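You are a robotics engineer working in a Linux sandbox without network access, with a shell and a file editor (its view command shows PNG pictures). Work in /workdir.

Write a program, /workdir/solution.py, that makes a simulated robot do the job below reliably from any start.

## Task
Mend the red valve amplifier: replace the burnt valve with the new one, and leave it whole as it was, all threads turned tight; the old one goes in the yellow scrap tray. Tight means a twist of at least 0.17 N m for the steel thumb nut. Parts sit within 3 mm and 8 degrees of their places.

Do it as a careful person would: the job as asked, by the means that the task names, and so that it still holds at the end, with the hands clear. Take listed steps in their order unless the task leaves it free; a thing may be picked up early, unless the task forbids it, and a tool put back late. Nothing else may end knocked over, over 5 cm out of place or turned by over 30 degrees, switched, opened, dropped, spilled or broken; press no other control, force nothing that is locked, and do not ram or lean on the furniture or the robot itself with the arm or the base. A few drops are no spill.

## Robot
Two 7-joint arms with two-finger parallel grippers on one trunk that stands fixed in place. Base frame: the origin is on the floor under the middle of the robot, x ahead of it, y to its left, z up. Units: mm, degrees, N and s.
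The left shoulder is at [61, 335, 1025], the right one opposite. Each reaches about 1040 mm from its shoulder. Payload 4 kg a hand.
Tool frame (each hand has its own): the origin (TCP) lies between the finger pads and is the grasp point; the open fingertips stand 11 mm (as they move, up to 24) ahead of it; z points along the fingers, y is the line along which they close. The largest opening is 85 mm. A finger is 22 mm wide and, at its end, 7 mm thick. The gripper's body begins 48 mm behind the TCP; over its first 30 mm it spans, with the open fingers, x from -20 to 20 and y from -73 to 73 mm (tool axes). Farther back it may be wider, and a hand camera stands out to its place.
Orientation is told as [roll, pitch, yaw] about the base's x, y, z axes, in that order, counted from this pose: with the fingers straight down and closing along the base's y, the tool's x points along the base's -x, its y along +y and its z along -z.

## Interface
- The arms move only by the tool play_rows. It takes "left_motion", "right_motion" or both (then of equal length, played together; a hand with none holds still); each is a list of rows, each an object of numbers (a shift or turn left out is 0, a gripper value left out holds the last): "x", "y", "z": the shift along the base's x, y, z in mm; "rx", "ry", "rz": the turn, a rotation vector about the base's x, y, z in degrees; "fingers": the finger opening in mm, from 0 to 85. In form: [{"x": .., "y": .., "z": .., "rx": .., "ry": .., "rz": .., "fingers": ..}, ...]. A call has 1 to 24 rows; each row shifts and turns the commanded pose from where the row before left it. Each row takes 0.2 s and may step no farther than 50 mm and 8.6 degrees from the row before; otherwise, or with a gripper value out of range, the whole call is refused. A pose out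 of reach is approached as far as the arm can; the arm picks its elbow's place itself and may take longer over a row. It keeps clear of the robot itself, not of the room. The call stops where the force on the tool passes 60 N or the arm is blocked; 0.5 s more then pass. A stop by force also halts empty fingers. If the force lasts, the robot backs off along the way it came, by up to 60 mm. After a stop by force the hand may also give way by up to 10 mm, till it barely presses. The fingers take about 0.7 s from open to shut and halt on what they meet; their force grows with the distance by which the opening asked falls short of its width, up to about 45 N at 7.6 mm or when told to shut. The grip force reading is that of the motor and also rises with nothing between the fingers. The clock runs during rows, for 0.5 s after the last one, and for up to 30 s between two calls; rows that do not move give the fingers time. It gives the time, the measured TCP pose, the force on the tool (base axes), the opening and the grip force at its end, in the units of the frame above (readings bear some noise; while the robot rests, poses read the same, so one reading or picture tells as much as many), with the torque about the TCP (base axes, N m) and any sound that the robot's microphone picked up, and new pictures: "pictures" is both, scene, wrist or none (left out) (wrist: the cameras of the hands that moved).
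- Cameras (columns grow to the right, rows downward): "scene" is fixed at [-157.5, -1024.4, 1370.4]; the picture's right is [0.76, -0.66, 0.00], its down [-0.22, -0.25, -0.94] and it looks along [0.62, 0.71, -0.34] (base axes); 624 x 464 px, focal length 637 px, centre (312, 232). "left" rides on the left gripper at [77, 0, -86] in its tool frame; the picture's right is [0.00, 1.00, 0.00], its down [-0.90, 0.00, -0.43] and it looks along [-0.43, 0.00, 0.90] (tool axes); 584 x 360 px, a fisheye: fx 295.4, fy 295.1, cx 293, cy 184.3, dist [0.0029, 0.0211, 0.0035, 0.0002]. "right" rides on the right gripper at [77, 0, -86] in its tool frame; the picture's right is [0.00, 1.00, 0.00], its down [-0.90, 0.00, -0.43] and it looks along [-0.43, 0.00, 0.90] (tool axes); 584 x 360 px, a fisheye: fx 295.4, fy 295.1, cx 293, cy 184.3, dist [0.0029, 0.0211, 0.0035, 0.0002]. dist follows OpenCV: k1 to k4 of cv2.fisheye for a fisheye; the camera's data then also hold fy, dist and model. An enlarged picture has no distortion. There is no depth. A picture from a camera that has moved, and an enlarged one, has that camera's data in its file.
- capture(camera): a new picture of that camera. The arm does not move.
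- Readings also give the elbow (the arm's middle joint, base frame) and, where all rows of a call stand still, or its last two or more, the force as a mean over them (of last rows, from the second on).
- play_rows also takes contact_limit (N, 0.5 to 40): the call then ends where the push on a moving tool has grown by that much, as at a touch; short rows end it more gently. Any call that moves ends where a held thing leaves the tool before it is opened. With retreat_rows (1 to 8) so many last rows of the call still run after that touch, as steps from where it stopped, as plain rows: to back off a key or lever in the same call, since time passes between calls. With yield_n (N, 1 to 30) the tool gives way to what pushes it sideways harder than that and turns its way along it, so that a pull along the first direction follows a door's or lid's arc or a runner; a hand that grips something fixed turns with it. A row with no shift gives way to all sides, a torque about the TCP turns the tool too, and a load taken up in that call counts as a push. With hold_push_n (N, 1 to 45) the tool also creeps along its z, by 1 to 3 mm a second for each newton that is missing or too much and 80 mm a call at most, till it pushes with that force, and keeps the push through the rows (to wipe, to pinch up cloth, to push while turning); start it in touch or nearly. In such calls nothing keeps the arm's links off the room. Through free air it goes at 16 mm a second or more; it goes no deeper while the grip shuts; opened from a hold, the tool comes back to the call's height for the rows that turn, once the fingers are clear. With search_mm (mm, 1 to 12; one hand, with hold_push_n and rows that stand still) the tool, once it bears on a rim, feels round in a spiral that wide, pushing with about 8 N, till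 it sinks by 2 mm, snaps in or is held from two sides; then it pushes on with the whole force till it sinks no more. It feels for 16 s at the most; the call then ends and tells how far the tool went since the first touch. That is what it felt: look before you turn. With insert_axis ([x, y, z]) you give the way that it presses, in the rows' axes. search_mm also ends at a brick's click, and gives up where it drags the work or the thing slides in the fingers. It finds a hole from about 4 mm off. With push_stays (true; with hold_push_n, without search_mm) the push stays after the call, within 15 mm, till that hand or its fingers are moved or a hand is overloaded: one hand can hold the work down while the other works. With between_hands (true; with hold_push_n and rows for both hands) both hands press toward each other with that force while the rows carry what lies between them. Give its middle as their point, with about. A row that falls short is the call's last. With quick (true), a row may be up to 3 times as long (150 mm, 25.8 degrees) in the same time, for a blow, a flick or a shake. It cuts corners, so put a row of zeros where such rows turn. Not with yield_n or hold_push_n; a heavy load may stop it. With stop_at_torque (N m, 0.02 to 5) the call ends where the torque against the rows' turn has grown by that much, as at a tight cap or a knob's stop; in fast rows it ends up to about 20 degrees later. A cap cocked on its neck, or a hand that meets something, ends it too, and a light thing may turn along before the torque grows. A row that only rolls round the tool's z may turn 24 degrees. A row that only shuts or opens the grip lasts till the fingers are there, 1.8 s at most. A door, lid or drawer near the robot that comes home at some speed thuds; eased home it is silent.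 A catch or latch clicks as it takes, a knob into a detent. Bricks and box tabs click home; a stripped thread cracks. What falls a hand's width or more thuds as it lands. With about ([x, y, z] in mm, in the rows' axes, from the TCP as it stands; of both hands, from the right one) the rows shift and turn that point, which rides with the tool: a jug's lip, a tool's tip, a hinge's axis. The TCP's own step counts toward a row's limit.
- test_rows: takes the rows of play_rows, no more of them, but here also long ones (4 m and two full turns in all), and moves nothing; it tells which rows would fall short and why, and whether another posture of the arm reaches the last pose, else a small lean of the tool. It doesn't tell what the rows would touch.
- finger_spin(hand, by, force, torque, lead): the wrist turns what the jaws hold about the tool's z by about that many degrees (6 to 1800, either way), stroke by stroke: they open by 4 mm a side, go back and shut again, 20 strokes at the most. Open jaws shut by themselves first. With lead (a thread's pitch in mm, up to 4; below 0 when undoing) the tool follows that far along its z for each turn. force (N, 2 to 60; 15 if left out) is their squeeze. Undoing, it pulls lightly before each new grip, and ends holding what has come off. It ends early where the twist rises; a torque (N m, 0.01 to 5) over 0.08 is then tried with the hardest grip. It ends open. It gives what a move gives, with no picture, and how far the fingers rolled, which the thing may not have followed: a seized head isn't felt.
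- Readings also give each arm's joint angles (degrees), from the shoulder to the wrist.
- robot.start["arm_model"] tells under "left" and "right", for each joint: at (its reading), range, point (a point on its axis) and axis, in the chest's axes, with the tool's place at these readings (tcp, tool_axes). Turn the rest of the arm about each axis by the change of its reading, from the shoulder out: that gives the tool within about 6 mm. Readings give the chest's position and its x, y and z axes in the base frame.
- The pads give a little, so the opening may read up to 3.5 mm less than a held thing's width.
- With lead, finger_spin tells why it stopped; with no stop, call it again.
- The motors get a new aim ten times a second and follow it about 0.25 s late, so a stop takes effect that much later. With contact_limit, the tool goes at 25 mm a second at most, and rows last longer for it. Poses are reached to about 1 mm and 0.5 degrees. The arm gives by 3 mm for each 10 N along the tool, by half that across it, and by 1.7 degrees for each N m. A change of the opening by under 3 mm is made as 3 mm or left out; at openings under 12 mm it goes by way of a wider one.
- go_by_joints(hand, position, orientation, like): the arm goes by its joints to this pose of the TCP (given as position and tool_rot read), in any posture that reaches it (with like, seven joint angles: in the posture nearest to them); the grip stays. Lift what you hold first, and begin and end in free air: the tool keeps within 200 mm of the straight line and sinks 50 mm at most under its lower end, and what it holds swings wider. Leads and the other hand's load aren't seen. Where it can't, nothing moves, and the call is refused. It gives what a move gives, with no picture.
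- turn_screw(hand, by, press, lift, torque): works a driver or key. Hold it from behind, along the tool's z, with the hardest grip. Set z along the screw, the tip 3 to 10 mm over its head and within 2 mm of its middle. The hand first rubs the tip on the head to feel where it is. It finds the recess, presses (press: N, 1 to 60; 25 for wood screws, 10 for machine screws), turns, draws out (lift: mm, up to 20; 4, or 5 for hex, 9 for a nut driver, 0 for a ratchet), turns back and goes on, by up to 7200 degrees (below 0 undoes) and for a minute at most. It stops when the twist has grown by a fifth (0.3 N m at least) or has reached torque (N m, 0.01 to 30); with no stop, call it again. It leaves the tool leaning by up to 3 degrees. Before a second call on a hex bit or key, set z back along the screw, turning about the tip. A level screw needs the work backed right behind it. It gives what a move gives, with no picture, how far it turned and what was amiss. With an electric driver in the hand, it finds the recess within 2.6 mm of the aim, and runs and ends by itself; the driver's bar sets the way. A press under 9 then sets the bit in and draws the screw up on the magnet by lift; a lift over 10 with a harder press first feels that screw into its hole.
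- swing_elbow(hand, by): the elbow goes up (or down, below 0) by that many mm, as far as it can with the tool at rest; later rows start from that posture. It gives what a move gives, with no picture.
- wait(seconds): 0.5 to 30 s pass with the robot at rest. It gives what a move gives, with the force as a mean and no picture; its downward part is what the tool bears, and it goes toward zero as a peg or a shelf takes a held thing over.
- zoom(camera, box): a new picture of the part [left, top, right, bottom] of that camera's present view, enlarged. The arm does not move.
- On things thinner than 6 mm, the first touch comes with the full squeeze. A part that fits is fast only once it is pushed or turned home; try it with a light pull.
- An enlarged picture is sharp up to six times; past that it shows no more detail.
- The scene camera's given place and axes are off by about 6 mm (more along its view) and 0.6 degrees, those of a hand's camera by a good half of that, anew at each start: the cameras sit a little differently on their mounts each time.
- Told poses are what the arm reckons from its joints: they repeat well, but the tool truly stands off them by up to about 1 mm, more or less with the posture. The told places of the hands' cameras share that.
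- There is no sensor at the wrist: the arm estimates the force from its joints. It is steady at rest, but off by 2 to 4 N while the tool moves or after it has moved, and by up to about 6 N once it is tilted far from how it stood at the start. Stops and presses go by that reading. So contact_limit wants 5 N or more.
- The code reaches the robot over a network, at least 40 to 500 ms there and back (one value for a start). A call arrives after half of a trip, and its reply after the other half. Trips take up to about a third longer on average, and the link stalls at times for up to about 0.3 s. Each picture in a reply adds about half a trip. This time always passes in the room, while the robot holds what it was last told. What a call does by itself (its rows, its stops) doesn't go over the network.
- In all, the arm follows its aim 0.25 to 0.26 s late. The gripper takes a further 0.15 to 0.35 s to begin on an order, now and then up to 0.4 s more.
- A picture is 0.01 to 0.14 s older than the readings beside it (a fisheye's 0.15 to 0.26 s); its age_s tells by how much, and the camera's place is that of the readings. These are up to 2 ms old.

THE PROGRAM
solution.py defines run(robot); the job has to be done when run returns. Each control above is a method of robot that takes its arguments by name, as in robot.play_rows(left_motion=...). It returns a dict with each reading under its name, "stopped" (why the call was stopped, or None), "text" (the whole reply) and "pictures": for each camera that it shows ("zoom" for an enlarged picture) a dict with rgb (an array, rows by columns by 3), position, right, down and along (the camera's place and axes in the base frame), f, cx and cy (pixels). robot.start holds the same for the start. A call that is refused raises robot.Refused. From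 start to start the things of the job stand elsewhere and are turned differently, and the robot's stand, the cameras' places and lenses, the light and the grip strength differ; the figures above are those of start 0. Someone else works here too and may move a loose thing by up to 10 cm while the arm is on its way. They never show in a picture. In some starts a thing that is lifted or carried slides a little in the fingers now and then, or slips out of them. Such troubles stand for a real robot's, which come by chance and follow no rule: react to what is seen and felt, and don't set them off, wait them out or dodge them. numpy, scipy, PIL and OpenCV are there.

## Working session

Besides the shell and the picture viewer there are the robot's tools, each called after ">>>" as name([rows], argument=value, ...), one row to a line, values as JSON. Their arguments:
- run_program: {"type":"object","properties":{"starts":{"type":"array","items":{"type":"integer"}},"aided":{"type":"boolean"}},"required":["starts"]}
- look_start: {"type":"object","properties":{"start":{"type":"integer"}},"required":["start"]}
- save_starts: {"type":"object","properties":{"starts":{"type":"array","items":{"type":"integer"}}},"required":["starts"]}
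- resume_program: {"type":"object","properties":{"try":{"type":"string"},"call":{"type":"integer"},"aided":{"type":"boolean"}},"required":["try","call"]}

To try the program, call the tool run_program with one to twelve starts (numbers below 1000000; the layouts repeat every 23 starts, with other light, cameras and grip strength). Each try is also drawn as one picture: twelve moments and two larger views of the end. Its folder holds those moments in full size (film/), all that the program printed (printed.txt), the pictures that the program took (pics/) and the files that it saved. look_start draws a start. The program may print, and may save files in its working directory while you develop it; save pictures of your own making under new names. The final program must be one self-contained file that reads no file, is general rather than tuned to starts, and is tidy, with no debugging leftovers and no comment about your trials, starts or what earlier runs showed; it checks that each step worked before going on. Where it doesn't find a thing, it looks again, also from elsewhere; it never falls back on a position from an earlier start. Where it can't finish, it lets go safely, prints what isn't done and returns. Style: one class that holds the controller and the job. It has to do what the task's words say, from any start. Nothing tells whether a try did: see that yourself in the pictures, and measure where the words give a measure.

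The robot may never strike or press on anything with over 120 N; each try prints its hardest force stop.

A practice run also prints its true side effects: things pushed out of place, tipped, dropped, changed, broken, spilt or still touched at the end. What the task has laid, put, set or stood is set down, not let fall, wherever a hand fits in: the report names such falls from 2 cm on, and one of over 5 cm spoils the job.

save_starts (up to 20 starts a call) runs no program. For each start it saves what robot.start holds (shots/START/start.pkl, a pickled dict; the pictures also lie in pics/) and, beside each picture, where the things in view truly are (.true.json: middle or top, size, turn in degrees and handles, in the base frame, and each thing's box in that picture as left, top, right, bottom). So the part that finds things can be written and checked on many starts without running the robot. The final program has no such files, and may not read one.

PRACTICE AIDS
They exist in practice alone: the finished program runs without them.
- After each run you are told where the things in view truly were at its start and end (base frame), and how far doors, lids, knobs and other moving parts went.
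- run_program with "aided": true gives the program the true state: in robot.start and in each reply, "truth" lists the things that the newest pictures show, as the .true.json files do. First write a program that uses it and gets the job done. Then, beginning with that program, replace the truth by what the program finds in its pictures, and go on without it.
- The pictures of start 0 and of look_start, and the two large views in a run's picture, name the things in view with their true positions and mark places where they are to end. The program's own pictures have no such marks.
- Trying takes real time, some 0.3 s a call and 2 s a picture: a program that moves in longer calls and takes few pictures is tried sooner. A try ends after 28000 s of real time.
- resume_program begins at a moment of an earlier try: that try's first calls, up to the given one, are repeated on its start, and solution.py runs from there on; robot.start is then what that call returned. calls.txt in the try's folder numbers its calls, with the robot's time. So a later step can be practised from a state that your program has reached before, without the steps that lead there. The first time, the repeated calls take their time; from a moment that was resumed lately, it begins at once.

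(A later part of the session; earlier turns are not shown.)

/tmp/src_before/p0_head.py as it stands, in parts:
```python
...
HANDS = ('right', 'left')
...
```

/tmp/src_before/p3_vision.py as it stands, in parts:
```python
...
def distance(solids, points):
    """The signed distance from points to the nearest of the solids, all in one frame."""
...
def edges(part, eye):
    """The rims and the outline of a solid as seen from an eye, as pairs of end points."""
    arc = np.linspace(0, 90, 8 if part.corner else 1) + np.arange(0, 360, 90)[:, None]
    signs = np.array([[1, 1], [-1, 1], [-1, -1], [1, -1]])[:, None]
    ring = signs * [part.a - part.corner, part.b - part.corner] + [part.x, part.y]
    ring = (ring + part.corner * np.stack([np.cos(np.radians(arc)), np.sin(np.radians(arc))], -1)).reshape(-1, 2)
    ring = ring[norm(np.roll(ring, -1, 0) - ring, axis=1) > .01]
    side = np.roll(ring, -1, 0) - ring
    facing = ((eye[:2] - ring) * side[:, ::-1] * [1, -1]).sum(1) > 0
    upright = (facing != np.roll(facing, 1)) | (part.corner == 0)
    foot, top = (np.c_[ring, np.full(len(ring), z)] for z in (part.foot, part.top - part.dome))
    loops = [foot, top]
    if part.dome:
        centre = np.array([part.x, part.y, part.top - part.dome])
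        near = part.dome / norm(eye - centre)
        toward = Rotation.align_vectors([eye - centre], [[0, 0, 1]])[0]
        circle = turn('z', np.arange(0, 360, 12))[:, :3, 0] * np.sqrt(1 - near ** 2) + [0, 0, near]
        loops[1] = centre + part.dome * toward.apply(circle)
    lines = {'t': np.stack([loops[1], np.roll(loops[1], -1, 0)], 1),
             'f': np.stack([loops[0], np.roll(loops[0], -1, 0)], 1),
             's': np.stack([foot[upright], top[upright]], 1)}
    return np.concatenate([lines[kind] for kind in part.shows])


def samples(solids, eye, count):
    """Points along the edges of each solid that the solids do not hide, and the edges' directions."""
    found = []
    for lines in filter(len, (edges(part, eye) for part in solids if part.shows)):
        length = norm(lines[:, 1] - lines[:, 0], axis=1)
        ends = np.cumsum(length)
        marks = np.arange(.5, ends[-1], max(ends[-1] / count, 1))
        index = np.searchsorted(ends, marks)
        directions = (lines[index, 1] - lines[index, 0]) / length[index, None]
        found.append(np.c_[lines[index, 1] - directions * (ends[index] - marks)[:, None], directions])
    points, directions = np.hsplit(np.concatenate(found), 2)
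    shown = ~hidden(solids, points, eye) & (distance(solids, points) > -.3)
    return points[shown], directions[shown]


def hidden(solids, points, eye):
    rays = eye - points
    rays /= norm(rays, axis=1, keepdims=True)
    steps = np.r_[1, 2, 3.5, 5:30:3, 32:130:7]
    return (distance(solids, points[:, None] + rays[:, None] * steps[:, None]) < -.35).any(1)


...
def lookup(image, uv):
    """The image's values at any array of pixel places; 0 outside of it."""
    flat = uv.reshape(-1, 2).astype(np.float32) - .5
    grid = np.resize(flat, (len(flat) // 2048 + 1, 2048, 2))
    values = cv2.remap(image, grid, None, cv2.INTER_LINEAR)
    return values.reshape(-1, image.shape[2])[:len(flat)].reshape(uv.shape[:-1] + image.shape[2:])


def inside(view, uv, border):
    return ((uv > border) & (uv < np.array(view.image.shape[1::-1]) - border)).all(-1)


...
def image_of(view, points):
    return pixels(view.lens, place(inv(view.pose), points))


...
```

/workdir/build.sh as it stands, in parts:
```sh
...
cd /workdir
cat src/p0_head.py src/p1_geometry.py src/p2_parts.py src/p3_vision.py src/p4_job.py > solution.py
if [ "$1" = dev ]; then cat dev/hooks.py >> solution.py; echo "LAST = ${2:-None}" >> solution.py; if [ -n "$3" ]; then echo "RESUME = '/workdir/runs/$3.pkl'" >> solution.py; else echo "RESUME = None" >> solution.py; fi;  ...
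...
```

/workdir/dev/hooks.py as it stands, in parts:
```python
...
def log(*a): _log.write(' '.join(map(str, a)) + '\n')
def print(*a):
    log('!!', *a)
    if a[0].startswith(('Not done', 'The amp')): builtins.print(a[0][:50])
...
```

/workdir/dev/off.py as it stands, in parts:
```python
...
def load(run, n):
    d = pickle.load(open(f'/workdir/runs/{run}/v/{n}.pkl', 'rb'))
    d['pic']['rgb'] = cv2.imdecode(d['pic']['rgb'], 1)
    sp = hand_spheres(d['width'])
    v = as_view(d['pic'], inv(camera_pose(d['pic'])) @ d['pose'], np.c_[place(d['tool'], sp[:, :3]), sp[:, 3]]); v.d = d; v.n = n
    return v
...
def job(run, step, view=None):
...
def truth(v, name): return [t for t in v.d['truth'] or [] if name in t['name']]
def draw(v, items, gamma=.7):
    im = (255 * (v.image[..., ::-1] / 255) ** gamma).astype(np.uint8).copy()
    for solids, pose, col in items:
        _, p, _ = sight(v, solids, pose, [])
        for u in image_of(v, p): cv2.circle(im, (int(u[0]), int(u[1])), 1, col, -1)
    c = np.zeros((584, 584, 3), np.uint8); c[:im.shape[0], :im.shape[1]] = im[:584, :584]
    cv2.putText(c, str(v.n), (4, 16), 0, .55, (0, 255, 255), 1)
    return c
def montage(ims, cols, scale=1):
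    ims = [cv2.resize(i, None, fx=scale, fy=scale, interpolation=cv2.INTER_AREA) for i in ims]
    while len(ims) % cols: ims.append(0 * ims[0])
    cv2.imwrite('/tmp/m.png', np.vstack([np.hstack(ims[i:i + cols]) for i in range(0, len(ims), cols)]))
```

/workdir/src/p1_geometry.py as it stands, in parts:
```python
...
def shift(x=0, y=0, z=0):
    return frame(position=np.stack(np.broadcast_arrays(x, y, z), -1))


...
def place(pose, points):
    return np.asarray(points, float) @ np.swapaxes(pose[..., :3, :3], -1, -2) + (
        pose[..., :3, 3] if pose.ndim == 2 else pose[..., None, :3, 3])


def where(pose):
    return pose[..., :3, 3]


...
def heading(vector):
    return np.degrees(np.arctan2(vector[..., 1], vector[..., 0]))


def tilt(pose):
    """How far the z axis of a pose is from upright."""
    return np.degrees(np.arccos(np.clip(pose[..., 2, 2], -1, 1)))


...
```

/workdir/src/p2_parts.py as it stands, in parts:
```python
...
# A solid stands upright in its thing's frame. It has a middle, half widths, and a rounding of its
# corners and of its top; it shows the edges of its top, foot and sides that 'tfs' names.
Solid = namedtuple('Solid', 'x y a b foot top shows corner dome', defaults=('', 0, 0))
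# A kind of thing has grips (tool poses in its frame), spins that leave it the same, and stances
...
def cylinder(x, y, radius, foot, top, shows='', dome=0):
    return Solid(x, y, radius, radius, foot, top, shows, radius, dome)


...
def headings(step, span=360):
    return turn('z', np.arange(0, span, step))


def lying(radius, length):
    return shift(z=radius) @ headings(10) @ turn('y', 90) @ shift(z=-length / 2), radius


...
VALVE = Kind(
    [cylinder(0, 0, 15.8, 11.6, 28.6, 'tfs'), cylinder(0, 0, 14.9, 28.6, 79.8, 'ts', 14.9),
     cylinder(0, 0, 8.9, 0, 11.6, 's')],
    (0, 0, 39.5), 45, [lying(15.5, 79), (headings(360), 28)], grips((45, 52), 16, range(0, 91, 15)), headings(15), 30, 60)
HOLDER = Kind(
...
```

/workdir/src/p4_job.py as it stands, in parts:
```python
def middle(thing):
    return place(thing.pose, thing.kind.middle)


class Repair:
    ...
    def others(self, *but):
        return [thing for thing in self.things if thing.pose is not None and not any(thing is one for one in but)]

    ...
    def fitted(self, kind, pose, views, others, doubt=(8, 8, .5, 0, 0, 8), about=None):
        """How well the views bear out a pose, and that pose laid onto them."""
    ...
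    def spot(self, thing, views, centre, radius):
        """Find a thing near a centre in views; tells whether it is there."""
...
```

View /tmp/m.png

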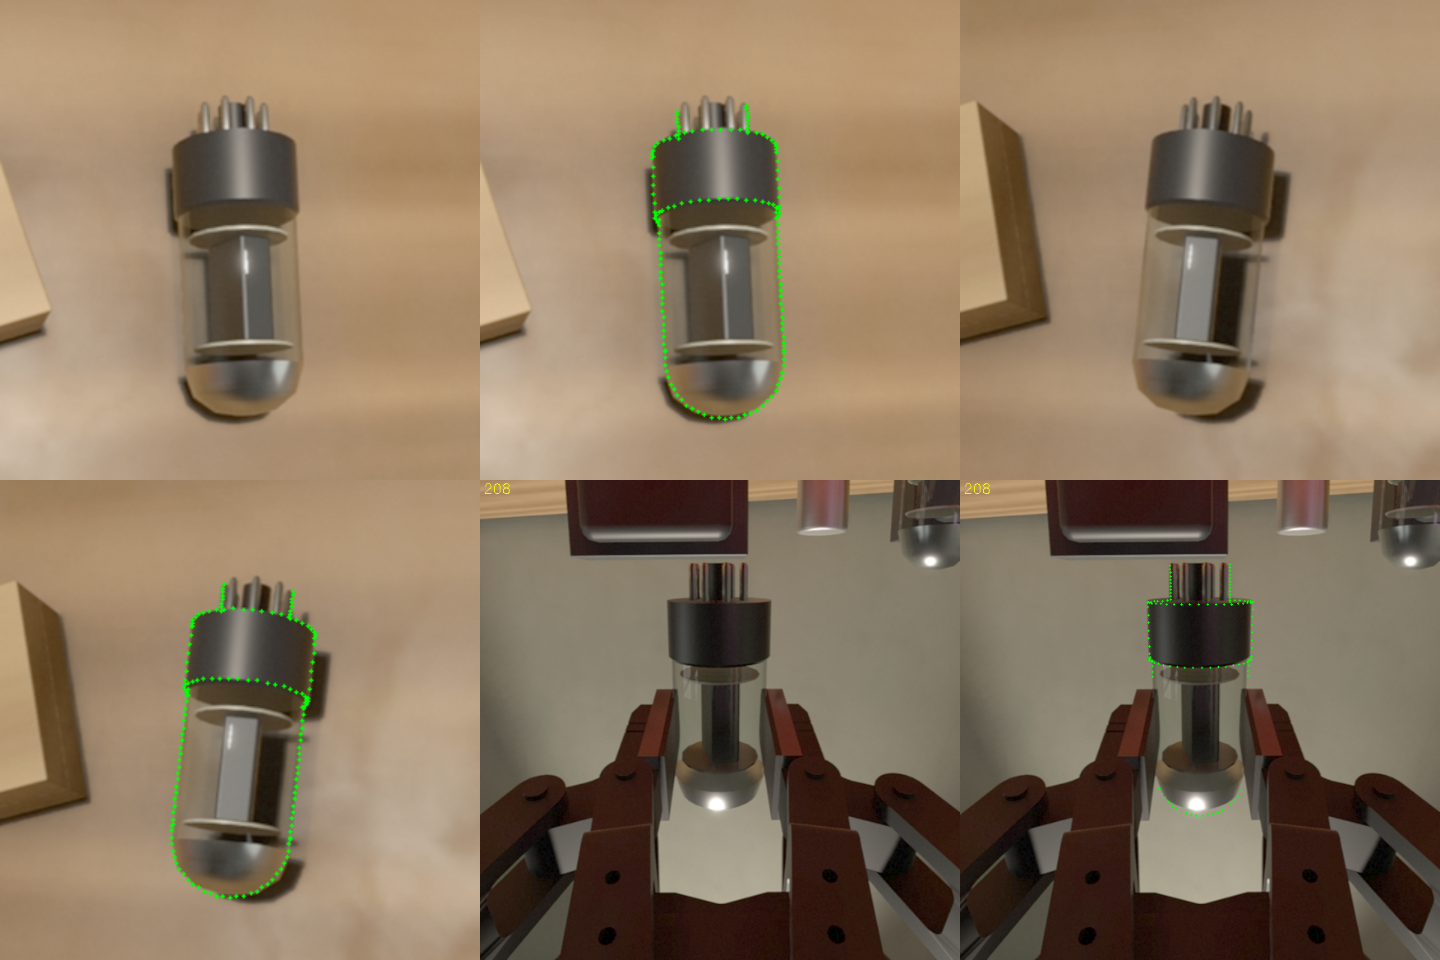

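```bash
cd /workdir && cat > dev/bench.py <<'E'
"""bench.py NAME [RUNGLOB]: re-run spot from scratch on saved views"""
exec(open('/workdir/dev/off.py').read())
import re
TN={'new valve':'new valve','burnt valve':'burnt valve','right thumb nut':'thumb nut','left thumb nut':'thumb nut','guard':'guard','valve holder':'holder','scrap tray':'tray','amplifier':'amplifier'}
def cases(name, pattern='02[125]_start*', most=3):
    for d in sorted(glob.glob('/workdir/runs/'+pattern)):
        R=os.path.basename(d); n=0
        if not os.path.exists(d+'/state1.pkl') or not os.path.exists(d+'/v'): continue
        for l in open(d+'/log.txt'):
            m=re.match(r'  spot (.*) r(\d+) (\w+) views \[(\d+), (\d+)\]',l)
            if m and name in m[1] and n<most:
                n+=1; yield R,m[1],int(m[2]),m[3],(int(m[4]),int(m[5]))
def setup(R,name,hand,ids):
    vs=[load(R,n) for n in ids]; j=job(R,1,vs[0]); j.hand=hand
    if hasattr(j,'doubts'): j.doubts={h:(0,)*6 for h in HANDS}
    thing=next(t for t in j.things if t.name==name)
    return j,thing,vs
if __name__=='__main__':
    out=[]; t0=time.time(); rng=np.random.default_rng(0)
    for R,name,r,hand,ids in cases(sys.argv[1],*sys.argv[2:3]):
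        j,thing,vs=setup(R,name,hand,ids)
        T=[t for t in truth(vs[1],TN[name])]
        if not T: continue
        c=np.array([t.get('centre') or t['top'] for t in T]); 
        if thing.pose is not None: c=c[np.argsort(norm(c-middle(thing),axis=1))]
        c=c[0]
        if not all(inside(v,image_of(v,c),60) for v in vs): continue
        if name!='guard': thing.pose=None
        else: thing.pose=shift(2000,0,0)@thing.pose
        thing.origin=None
        sup=[]; f=j.fitted; j.fitted=lambda *a,**k:(lambda r:(sup.append((r[0],norm((place(r[1],thing.kind.middle)-c)[:2]))),r)[1])(f(*a,**k))
        ok=j.spot(thing,vs,c+[*rng.uniform(-.5,.5,2)*r,0],r)
        e=norm((middle(thing)-c)[:2]) if ok else 99
        good=max([s for s,d in sup if d<8],default=0); bad=max([s for s,d in sup if d>=8],default=0)
        out.append((ok and e<8,good,bad,e,r))
        if not(ok and e<8) or bad>.5: print(R,name,r,ids,ok,round(e,1),round(good,2),round(bad,2))
    o=np.array(out,float); k=o[:,0]>0
    print(len(o),'ok',k.sum(),'good pct',np.percentile(o[k,1],[0,10,50]),'bad pct',np.percentile(o[:,2],[50,90,100]),'err',np.percentile(o[k,3],[50,90]),'cpu',round((time.time()-t0)/len(o),1))
E
python dev/bench.py "new valve" > /tmp/b1.txt & python dev/bench.py "burnt valve" > /tmp/b2.txt; wait; cat /tmp/b1.txt /tmp/b2.txt
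```

```text
021_start14 new valve 130 (22, 23) False 99 0 0.26
021_start14 new valve 25 (24, 25) False 99 0 0.1
021_start21 new valve 130 (22, 23) False 99 0 0.35
021_start21 new valve 25 (24, 25) False 99 0 0
022_start1 new valve 130 (22, 23) True 0.6 0.72 0.55
022_start12 new valve 130 (22, 23) True 4.1 0.75 0.52
022_start14 new valve 130 (22, 23) False 99 0 0.27
022_start14 new valve 25 (24, 25) False 99 0 0.16
022_start14 new valve 25 (51, 52) False 99 0 0.12
022_start21 new valve 130 (22, 23) False 99 0 0.33
022_start21 new valve 25 (24, 25) False 99 0 0.06
022_start21 new valve 25 (51, 52) False 99 0 0.09
025_start48 new valve 130 (22, 23) False 99 0.33 0.3
025_start48 new valve 130 (24, 25) False 99 0.32 0.42
025_start57 new valve 130 (22, 23) False 99 0.35 0.25
025_start57 new valve 130 (24, 25) False 99 0.36 0.21
63 ok 49 good pct [0.64 0.68 0.8 ] bad pct [0.31 0.42 0.55] err [1.29 2.53] cpu 0.9
20 ok 20 good pct [0.79 0.81 0.84] bad pct [0.31 0.36 0.43] err [1.02 1.95] cpu 0.9
```

```bash
cd /workdir && cat > dev/edit.py <<'E'
def sub(path, pairs):
    s = open('/workdir/' + path).read()
    for a, b in pairs:
        assert s.count(a) == 1, (s.count(a), a)
        s = s.replace(a, b)
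    open('/workdir/' + path, 'w').write(s)
def span(path, a, b, new):
    s = open('/workdir/' + path).read()
    i = s.index(a); j = s.index(b, i)
    open('/workdir/' + path, 'w').write(s[:i] + new + s[j:])
E
python - <<'E'
exec(open('dev/edit.py').read())
sub('src/p2_parts.py', [
("""    [cylinder(0, 0, 15.8, 11.6, 28.6, 'tfs'), cylinder(0, 0, 14.9, 28.6, 79.8, 'ts', 14.9),
     cylinder(0, 0, 8.9, 0, 11.6, 's')],
""", """    [cylinder(0, 0, 8.9, 0, 11.6, 's'), cylinder(0, 0, 15.8, 11.6, 28.6, 'tfs'),
     cylinder(0, 0, 14.9, 28.6, 65, 's')._replace(clear=True), cylinder(0, 0, 14.9, 65, 79.8, 'tf', 14.9),
     cylinder(0, 0, 12.3, 34, 35, 'f'), cylinder(0, 0, 12.3, 61, 62, 't'), cylinder(0, 0, 6, 35, 61)],
"""),
("return shift(z=radius) @ headings(10) @", "return shift(z=radius) @ headings(6) @"),
("shows corner dome', defaults=('', 0, 0))", "shows corner dome clear', defaults=('', 0, 0, False))"),
("it shows the edges of its top, foot and sides that 'tfs' names.", "it shows the edges of its top, foot and sides that 'tfs' names, and may be clear."),
])
sub('src/p3_vision.py', [
("    return np.concatenate([lines[kind] for kind in part.shows])", "    lines = np.concatenate([lines[kind] for kind in part.shows])\n    return lines[lines[..., 2].min(1) >= part.foot]"),
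("    shown = ~hidden(solids, points, eye) & (distance(solids, points) > -.3)\n",
 "    opaque = [part for part in solids if not part.clear]\n    shown = ~hidden(opaque, points, eye) & (distance(opaque, points) > -.3)\n"),
])
E
cat > /tmp/a.py <<'E'
exec(open('/workdir/dev/bench.py').read().split("if __name__")[0])
data=[]
for nm in 'new valve','burnt valve':
  for R,name,r,hand,ids in cases(nm,'02[25]_start*',9):
    if r!=25: continue
    j,thing,vs=setup(R,name,hand,ids)
    if thing.pose is None or not os.path.exists(f'/workdir/runs/{R}/v/{ids[1]+1}.pkl'): continue
    P=load(R,ids[1]+1).d['things'][name][0]
    s,p=j.fitted(VALVE,P,vs,j.others(thing))
    if s>.5 and tilt(p)>45: data.append((name,vs,p,j.others(thing)))
print(len(data))
# profile of edge agreement for rings at height z, radius r
for name in 'new valve','burnt valve':
  for lo,hi,r in (30,40,12.3),(57,64,12.3),(62,69,14.9):
    row=[]
    for z in np.arange(lo,hi,.5):
        tot=[]
        for nm,vs,p,o in data[::2]:
            if nm!=name: continue
            for v in vs:
                eye=place(inv(p),where(v.pose)); a=heading(eye)+np.arange(-70,71,10)
                pts=np.c_[r*np.cos(np.radians(a)),r*np.sin(np.radians(a)),0*a+z]
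                f=lambda dz:lookup(v.image,image_of(v,place(p,pts+[0,0,dz])))
                tot.append((norm(f(.3)-f(-.3),axis=1)/(norm(f(0),axis=1)+40)).mean())
        row.append(np.mean(tot))
    print(name,lo,np.round(np.array(row)*100).astype(int))
ims=[]
for nm,vs,p,o in data[::6][:8]:
    v=vs[0]; u=image_of(v,place(p,VALVE.middle)).astype(int); ims.append(cv2.resize(draw(v,[(VALVE.solids,p,(0,255,0))],.6)[u[1]-130:u[1]+130,u[0]-130:u[0]+130],(390,390)))
montage(ims,4)
E
python /tmp/a.py
```

```text
65
new valve 30 [12  9  7  6  7  6  8 32 63 44 45 24  6  5  7  7  6  5  4  4]
new valve 57 [ 4  4  4  5  6  6  6  6 17 35 35 47 39 15]
new valve 62 [17 13 14 17 15 11  6  6  9 15 17 10  6  5]
burnt valve 30 [4 3 3 3 3 3 3 3 3 3 3 3 3 3 3 3 3 3 3 3]
burnt valve 57 [3 3 3 3 3 3 3 3 3 3 3 3 3 3]
burnt valve 62 [ 3  3  3  3  3  3  3  5 23 17 44 53 14  3]
```

View /tmp/m.png

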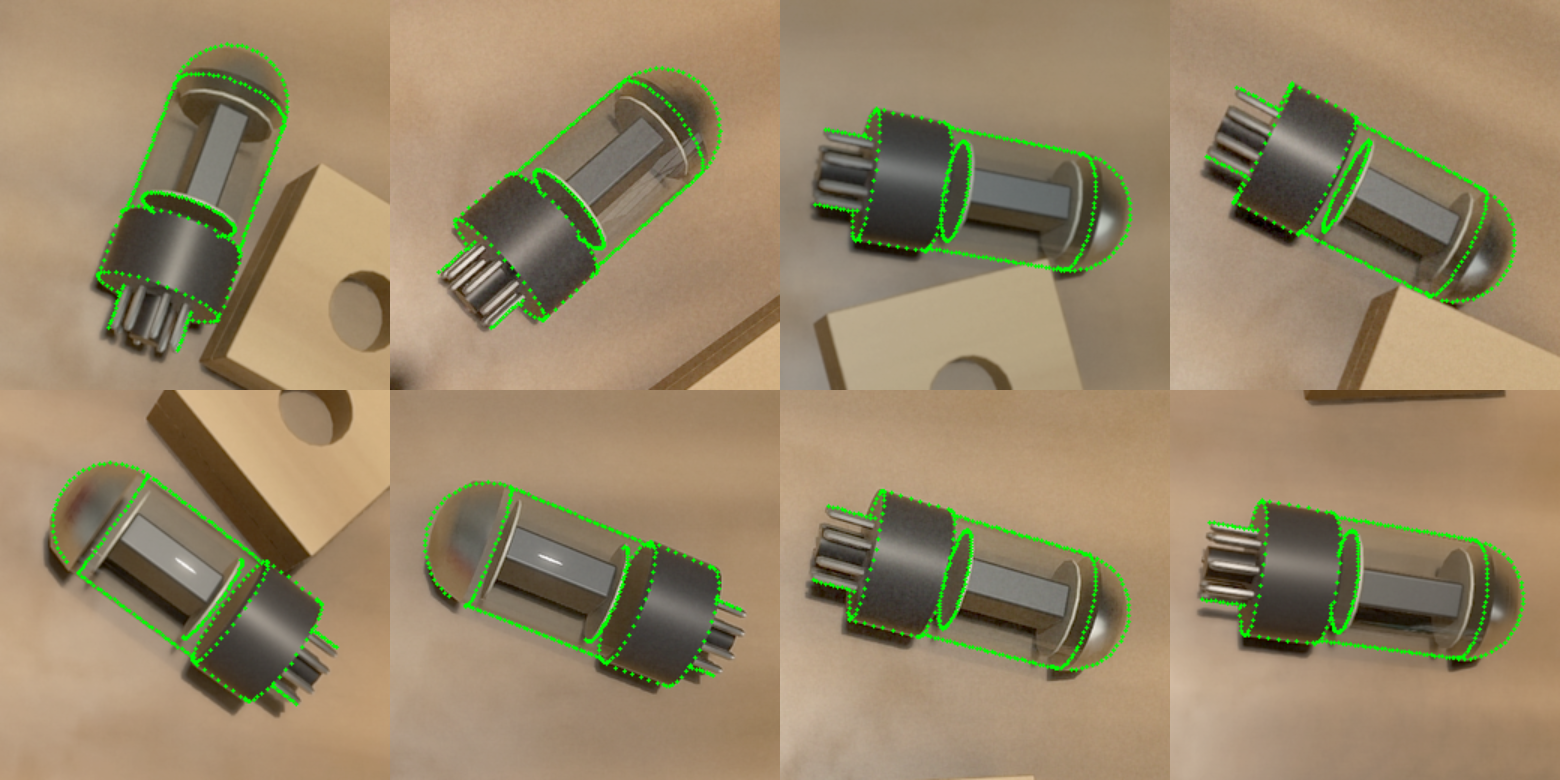

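```bash
cd /workdir && cat build.sh && wc -l src/* dev/* && cat src/p0_head* src/p1_geometry* src/p2_parts*
```

```text
#!/bin/bash
# build.sh            -> final ; build.sh dev [LAST] [RESUME]
cd /workdir
cat src/p0_head.py src/p1_geometry.py src/p2_parts.py src/p3_vision.py src/p4_job.py > solution.py
if [ "$1" = dev ]; then cat dev/hooks.py >> solution.py; echo "LAST = ${2:-None}" >> solution.py; if [ -n "$3" ]; then echo "RESUME = '/workdir/runs/$3.pkl'" >> solution.py; else echo "RESUME = None" >> solution.py; fi; [ -f dev/extra.py ] && cat dev/extra.py >> solution.py; fi
python -m py_compile solution.py && wc -l solution.py
    25 src/p0_head.py
   107 src/p1_geometry.py
    70 src/p2_parts.py
   275 src/p3_vision.py
   832 src/p4_job.py
    96 dev/base.py
    38 dev/bench.py
    97 dev/collect.py
    57 dev/dry.py
    19 dev/e1.py
    20 dev/e10.py
     8 dev/e11.py
    11 dev/e2.py
     9 dev/e3.py
    17 dev/e4.py
    24 dev/e5.py
    17 dev/e6.py
    55 dev/e7.py
    12 dev/e8.py
    13 dev/e9.py
    10 dev/edit.py
    93 dev/fit.py
   112 dev/hooks.py
    40 dev/off.py
     5 dev/pre.py
  2062 total
"""Mends the valve amplifier.

The thumb nuts and the guard come off and are parked on the table, the burnt valve is laid in the
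scrap tray, the new one is pushed into the socket, and guard and nuts go back on. Things are found
by laying the edges of their shapes onto the pictures of the hands' cameras. Units: mm, degrees, N.
"""
from collections import namedtuple
from types import SimpleNamespace

import cv2
import numpy as np
from numpy.linalg import inv, norm
from scipy import ndimage
from scipy.spatial.transform import Rotation

HANDS = ('right', 'left')
DOWN = np.diag([-1., 1., -1.])
ROW_KEYS = ('x', 'y', 'z', 'rx', 'ry', 'rz')
ROW_TURN = 7.5
UPPER_ARM, FOREARM, WRIST, STRETCH = 421, 314.5, 309.5, 728
JOINT_SIGNS = {'left': (-1, 1, 1, 1, 1, 1, 1), 'right': (1, 1, -1, 1, -1, 1, -1)}
MOUNT_DOUBT = (4, 4, 4, .4, .4, .4)
POSE_DOUBT = (.5, .5, .5, .1, .1, .1)
SEEN, SURE = .5, .65

# ---------------------------------------------------------------- geometry
# A pose is a 4 x 4 matrix; the helpers also take stacks of poses.

def frame(rotation=np.eye(3), position=(0, 0, 0)):
    rotation, position = np.asarray(rotation, float), np.asarray(position, float)
    pose = np.zeros(np.broadcast_shapes(rotation.shape[:-2], position.shape[:-1]) + (4, 4))
    pose[..., :3, :3], pose[..., :3, 3], pose[..., 3, 3] = rotation, position, 1
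    return pose


def shift(x=0, y=0, z=0):
    return frame(position=np.stack(np.broadcast_arrays(x, y, z), -1))


def turn(axis, degrees):
    """A turn about 'x', 'y' or 'z'."""
    angle = np.radians(degrees)
    pose = frame(position=np.zeros(np.shape(angle) + (3,)))
    i, j = {'x': (1, 2), 'y': (2, 0), 'z': (0, 1)}[axis]
    pose[..., i, i] = pose[..., j, j] = np.cos(angle)
    pose[..., j, i], pose[..., i, j] = np.sin(angle), -np.sin(angle)
    return pose


def nudge(six):
    """A small motion: three shifts in mm and a rotation vector in degrees."""
    return frame(Rotation.from_rotvec(six[3:], degrees=True).as_matrix(), six[:3])


def place(pose, points):
    return np.asarray(points, float) @ np.swapaxes(pose[..., :3, :3], -1, -2) + (
        pose[..., :3, 3] if pose.ndim == 2 else pose[..., None, :3, 3])


def where(pose):
    return pose[..., :3, 3]


def between(a, b):
    """The shift and the rotation vector, in base axes, that lead from a to b."""
    rotation = Rotation.from_matrix(b[:3, :3] @ a[:3, :3].T)
    return np.r_[where(b) - where(a), rotation.as_rotvec(degrees=True)]


def heading(vector):
    return np.degrees(np.arctan2(vector[..., 1], vector[..., 0]))


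def tilt(pose):
    """How far the z axis of a pose is from upright."""
    return np.degrees(np.arccos(np.clip(pose[..., 2, 2], -1, 1)))


def wrapped(degrees):
    return (degrees + 180) % 360 - 180


def pointing(azimuth, lean, roll):
    """The tool leaning out of straight down toward an azimuth; roll 180 has the camera on top."""
    return turn('z', azimuth) @ turn('y', -np.asarray(lean)) @ frame(DOWN) @ turn('z', roll)


def combinations(*ranges):
    return [values.ravel() for values in np.meshgrid(*ranges, indexing='ij')]


def sweep(a, b, step, extra_roll=0):
    """Poses from a to b: the tool's z swings the shortest way while the tool rolls about it."""
    swing = Rotation.align_vectors([b[:3, 2]], [a[:3, 2]])[0]
    rest = (swing.as_matrix() @ a[:3, :3]).T @ b[:3, :3]
    roll = heading(rest[:, 0])
    roll -= 360 * extra_roll * (1 if roll > 0 else -1)
    angle = np.hypot(np.degrees(swing.magnitude()), roll)
    count = int(np.ceil(max(norm(where(b) - where(a)) / step, angle / ROW_TURN, 1)))
    part = np.arange(1, count + 1) / count
    rotation = Rotation.from_rotvec(np.outer(part, swing.as_rotvec())).as_matrix() @ a[:3, :3]
    return frame(rotation, where(a) + np.outer(part, where(b) - where(a))) @ turn('z', part * roll)


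def as_rows(start, poses):
    steps = [between(a, b) for a, b in zip([start, *poses[:-1]], poses)]
    return [dict(zip(ROW_KEYS, map(float, step))) for step in steps]


def posture(hand, shoulder, poses, swivel):
    """Joint angles for tool poses, with the elbow swung outward from the top by swivel degrees.

    Also gives the line from the shoulder to the wrist."""
    side = 1 if hand == 'left' else -1
    span = where(poses) - WRIST * poses[..., :3, 2] - shoulder
    stretch = norm(span, axis=-1, keepdims=True)
    along = span / stretch
    outward = np.cross([0, 0, 1], along)
    outward /= norm(outward, axis=-1, keepdims=True)
    upward = np.cross(along, outward)
    ahead = np.clip((UPPER_ARM ** 2 - FOREARM ** 2 + stretch ** 2) / (2 * stretch), -UPPER_ARM, UPPER_ARM - 1)
    swivel = np.radians(swivel)
    upper = ahead * along + np.sqrt(UPPER_ARM ** 2 - ahead ** 2) * (
        np.cos(swivel) * upward + side * np.sin(swivel) * outward)
    link, angles = frame(), []
    for direction in upper, span - upper, poses[..., :3, 2]:
        local = np.einsum('...ji,...j->...i', link[..., :3, :3], direction)
        bend = np.degrees(np.arctan2(norm(local[..., :2], axis=-1), local[..., 2]))
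        link = link @ turn('z', heading(local)) @ turn('y', bend)
        angles += [heading(local), bend]
    angles.append(heading(np.einsum('...ji,...j->...i', link[..., :3, :3], poses[..., :3, 0])) + 180)
    return wrapped(np.stack(angles, -1) * JOINT_SIGNS[hand]), span


# ---------------------------------------------------------------- the parts
# A solid stands upright in its thing's frame. It has a middle, half widths, and a rounding of its
# corners and of its top; it shows the edges of its top, foot and sides that 'tfs' names, and may be clear.
Solid = namedtuple('Solid', 'x y a b foot top shows corner dome clear', defaults=('', 0, 0, False))
# A kind of thing has grips (tool poses in its frame), spins that leave it the same, and stances
# in which it rests on a level surface, each with the height at which its outline then lies.
Kind = namedtuple('Kind', 'solids middle size stances grips spins width lift', defaults=(None,) * 4)
# An aim names the poses to which a thing may go, the hands and grips that may take it there, and each goal's worth.
Aim = namedtuple('Aim', 'goals hands grips worth', defaults=(0,))


def cylinder(x, y, radius, foot, top, shows='', dome=0):
    return Solid(x, y, radius, radius, foot, top, shows, radius, dome)


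def moved(solids, pose):
    x, y, z = where(pose)
    return [part._replace(x=part.x + x, y=part.y + y, foot=part.foot + z, top=part.top + z) for part in solids]


def headings(step, span=360):
    return turn('z', np.arange(0, span, step))


def lying(radius, length):
    return shift(z=radius) @ headings(6) @ turn('y', 90) @ shift(z=-length / 2), radius


def grips(heights, depth, leans, azimuths=(0,)):
    """Tool poses that have a point of the thing's axis between the pads, depth ahead of the tool's origin."""
    height, lean, azimuth, roll = combinations(heights, leans, azimuths, (0, 180))
    return shift(z=height) @ pointing(azimuth, lean, roll) @ shift(z=-depth)


TABLE_HEIGHT, CHASSIS_HEIGHT, TRAY_FLOOR = 750, 46, 4
STUD_X, STUD_HEIGHT, FLANGE = 126, 14, 3
SOCKET, IN_HOLDER = shift(46, 0, 1.5), shift(z=14)
THREAD, STROKE = 5, 68

CHASSIS = Solid(0, 35.6, 159, 84.1, -CHASSIS_HEIGHT, -2, 't')
AMPLIFIER = Kind(
    [CHASSIS, Solid(-10, -54, 95, 9, -36, -10), cylinder(-8, 88, 12, 0, 52),
     Solid(75, 90.3, 43.4, 12.5, 0, 50.8, 't'), Solid(75, 90, 33, 23, 0, 44),
     Solid(-85, 90.3, 35.3, 12.5, 0, 42.9, 't'), Solid(-85, 90, 27, 23, 0, 37),
     cylinder(-STUD_X, 0, 2.5, 0, STUD_HEIGHT), cylinder(STUD_X, 0, 2.5, 0, STUD_HEIGHT),
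     cylinder(-20, 0, 11.5, 0, 62), cylinder(-60, 0, 11.5, 0, 62),
     cylinder(46, 0, 17, 0, 11.6, 't'), cylinder(46, 0, 9.5, 0, 11.6, 't')],
    (0, 35, 0), 200, [(shift(z=CHASSIS_HEIGHT) @ headings(4), CHASSIS_HEIGHT)])
GUARD = Kind(
    [Solid(0, 0, 87.5, 27.6, 0, 86.5, 'ts'), Solid(0, 0, 141.8, 18.2, 0, 1.2, 't')],
    (0, 0, 50), 145, [(headings(5, 180), 88)], grips([74], 4, (-30, -15, 0, 15, 30)), headings(360), 56, 100)
NUT = Kind(
    [cylinder(0, 0, 12.5, 6, 15.8, 'tfs'), cylinder(0, 0, 6.5, 0, 6, 'f'), cylinder(0, 0, 2.8, 0, 15.8, 'tf')],
    (0, 0, 8), 20, [(headings(360), 16), lying(12, 22), (shift(z=5) @ headings(15) @ turn('y', 50), 15),
                    (shift(z=16)[None] @ turn('x', 180), 10)],
    np.r_[grips([8], 18, [0]), grips([11], 17, (45, 135))], headings(15), 24, 50)
VALVE = Kind(
    [cylinder(0, 0, 8.9, 0, 11.6, 's'), cylinder(0, 0, 15.8, 11.6, 28.6, 'tfs'),
     cylinder(0, 0, 14.9, 28.6, 65, 's')._replace(clear=True), cylinder(0, 0, 14.9, 65, 79.8, 'tf', 14.9),
     cylinder(0, 0, 12.3, 34, 35, 'f'), cylinder(0, 0, 12.3, 61, 62, 't'), cylinder(0, 0, 6, 35, 61)],
    (0, 0, 39.5), 45, [lying(15.5, 79), (headings(360), 28)], grips((45, 52), 16, range(0, 91, 15)), headings(15), 30, 60)
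HOLDER = Kind(
    [Solid(0, 0, 27.6, 27.6, 0, 24, 't')],
    (0, 0, 20), 45, [(headings(8, 90), 25)], grips([18], 12, (-20, 0, 20), (0, 90)), headings(360), 55, 40)
TRAY = Kind(
    [Solid(0, 0, 62, 72, 0, TRAY_FLOOR)] + [Solid(x, 0, 1.3, 66, 0, 30, 't') for x in (-61.2, 61.2)]
    + [Solid(0, y, 56, 1.3, 0, 30, 't') for y in (-71.2, 71.2)],
    (0, 0, 20), 100, [(headings(5, 180), 30)])
```

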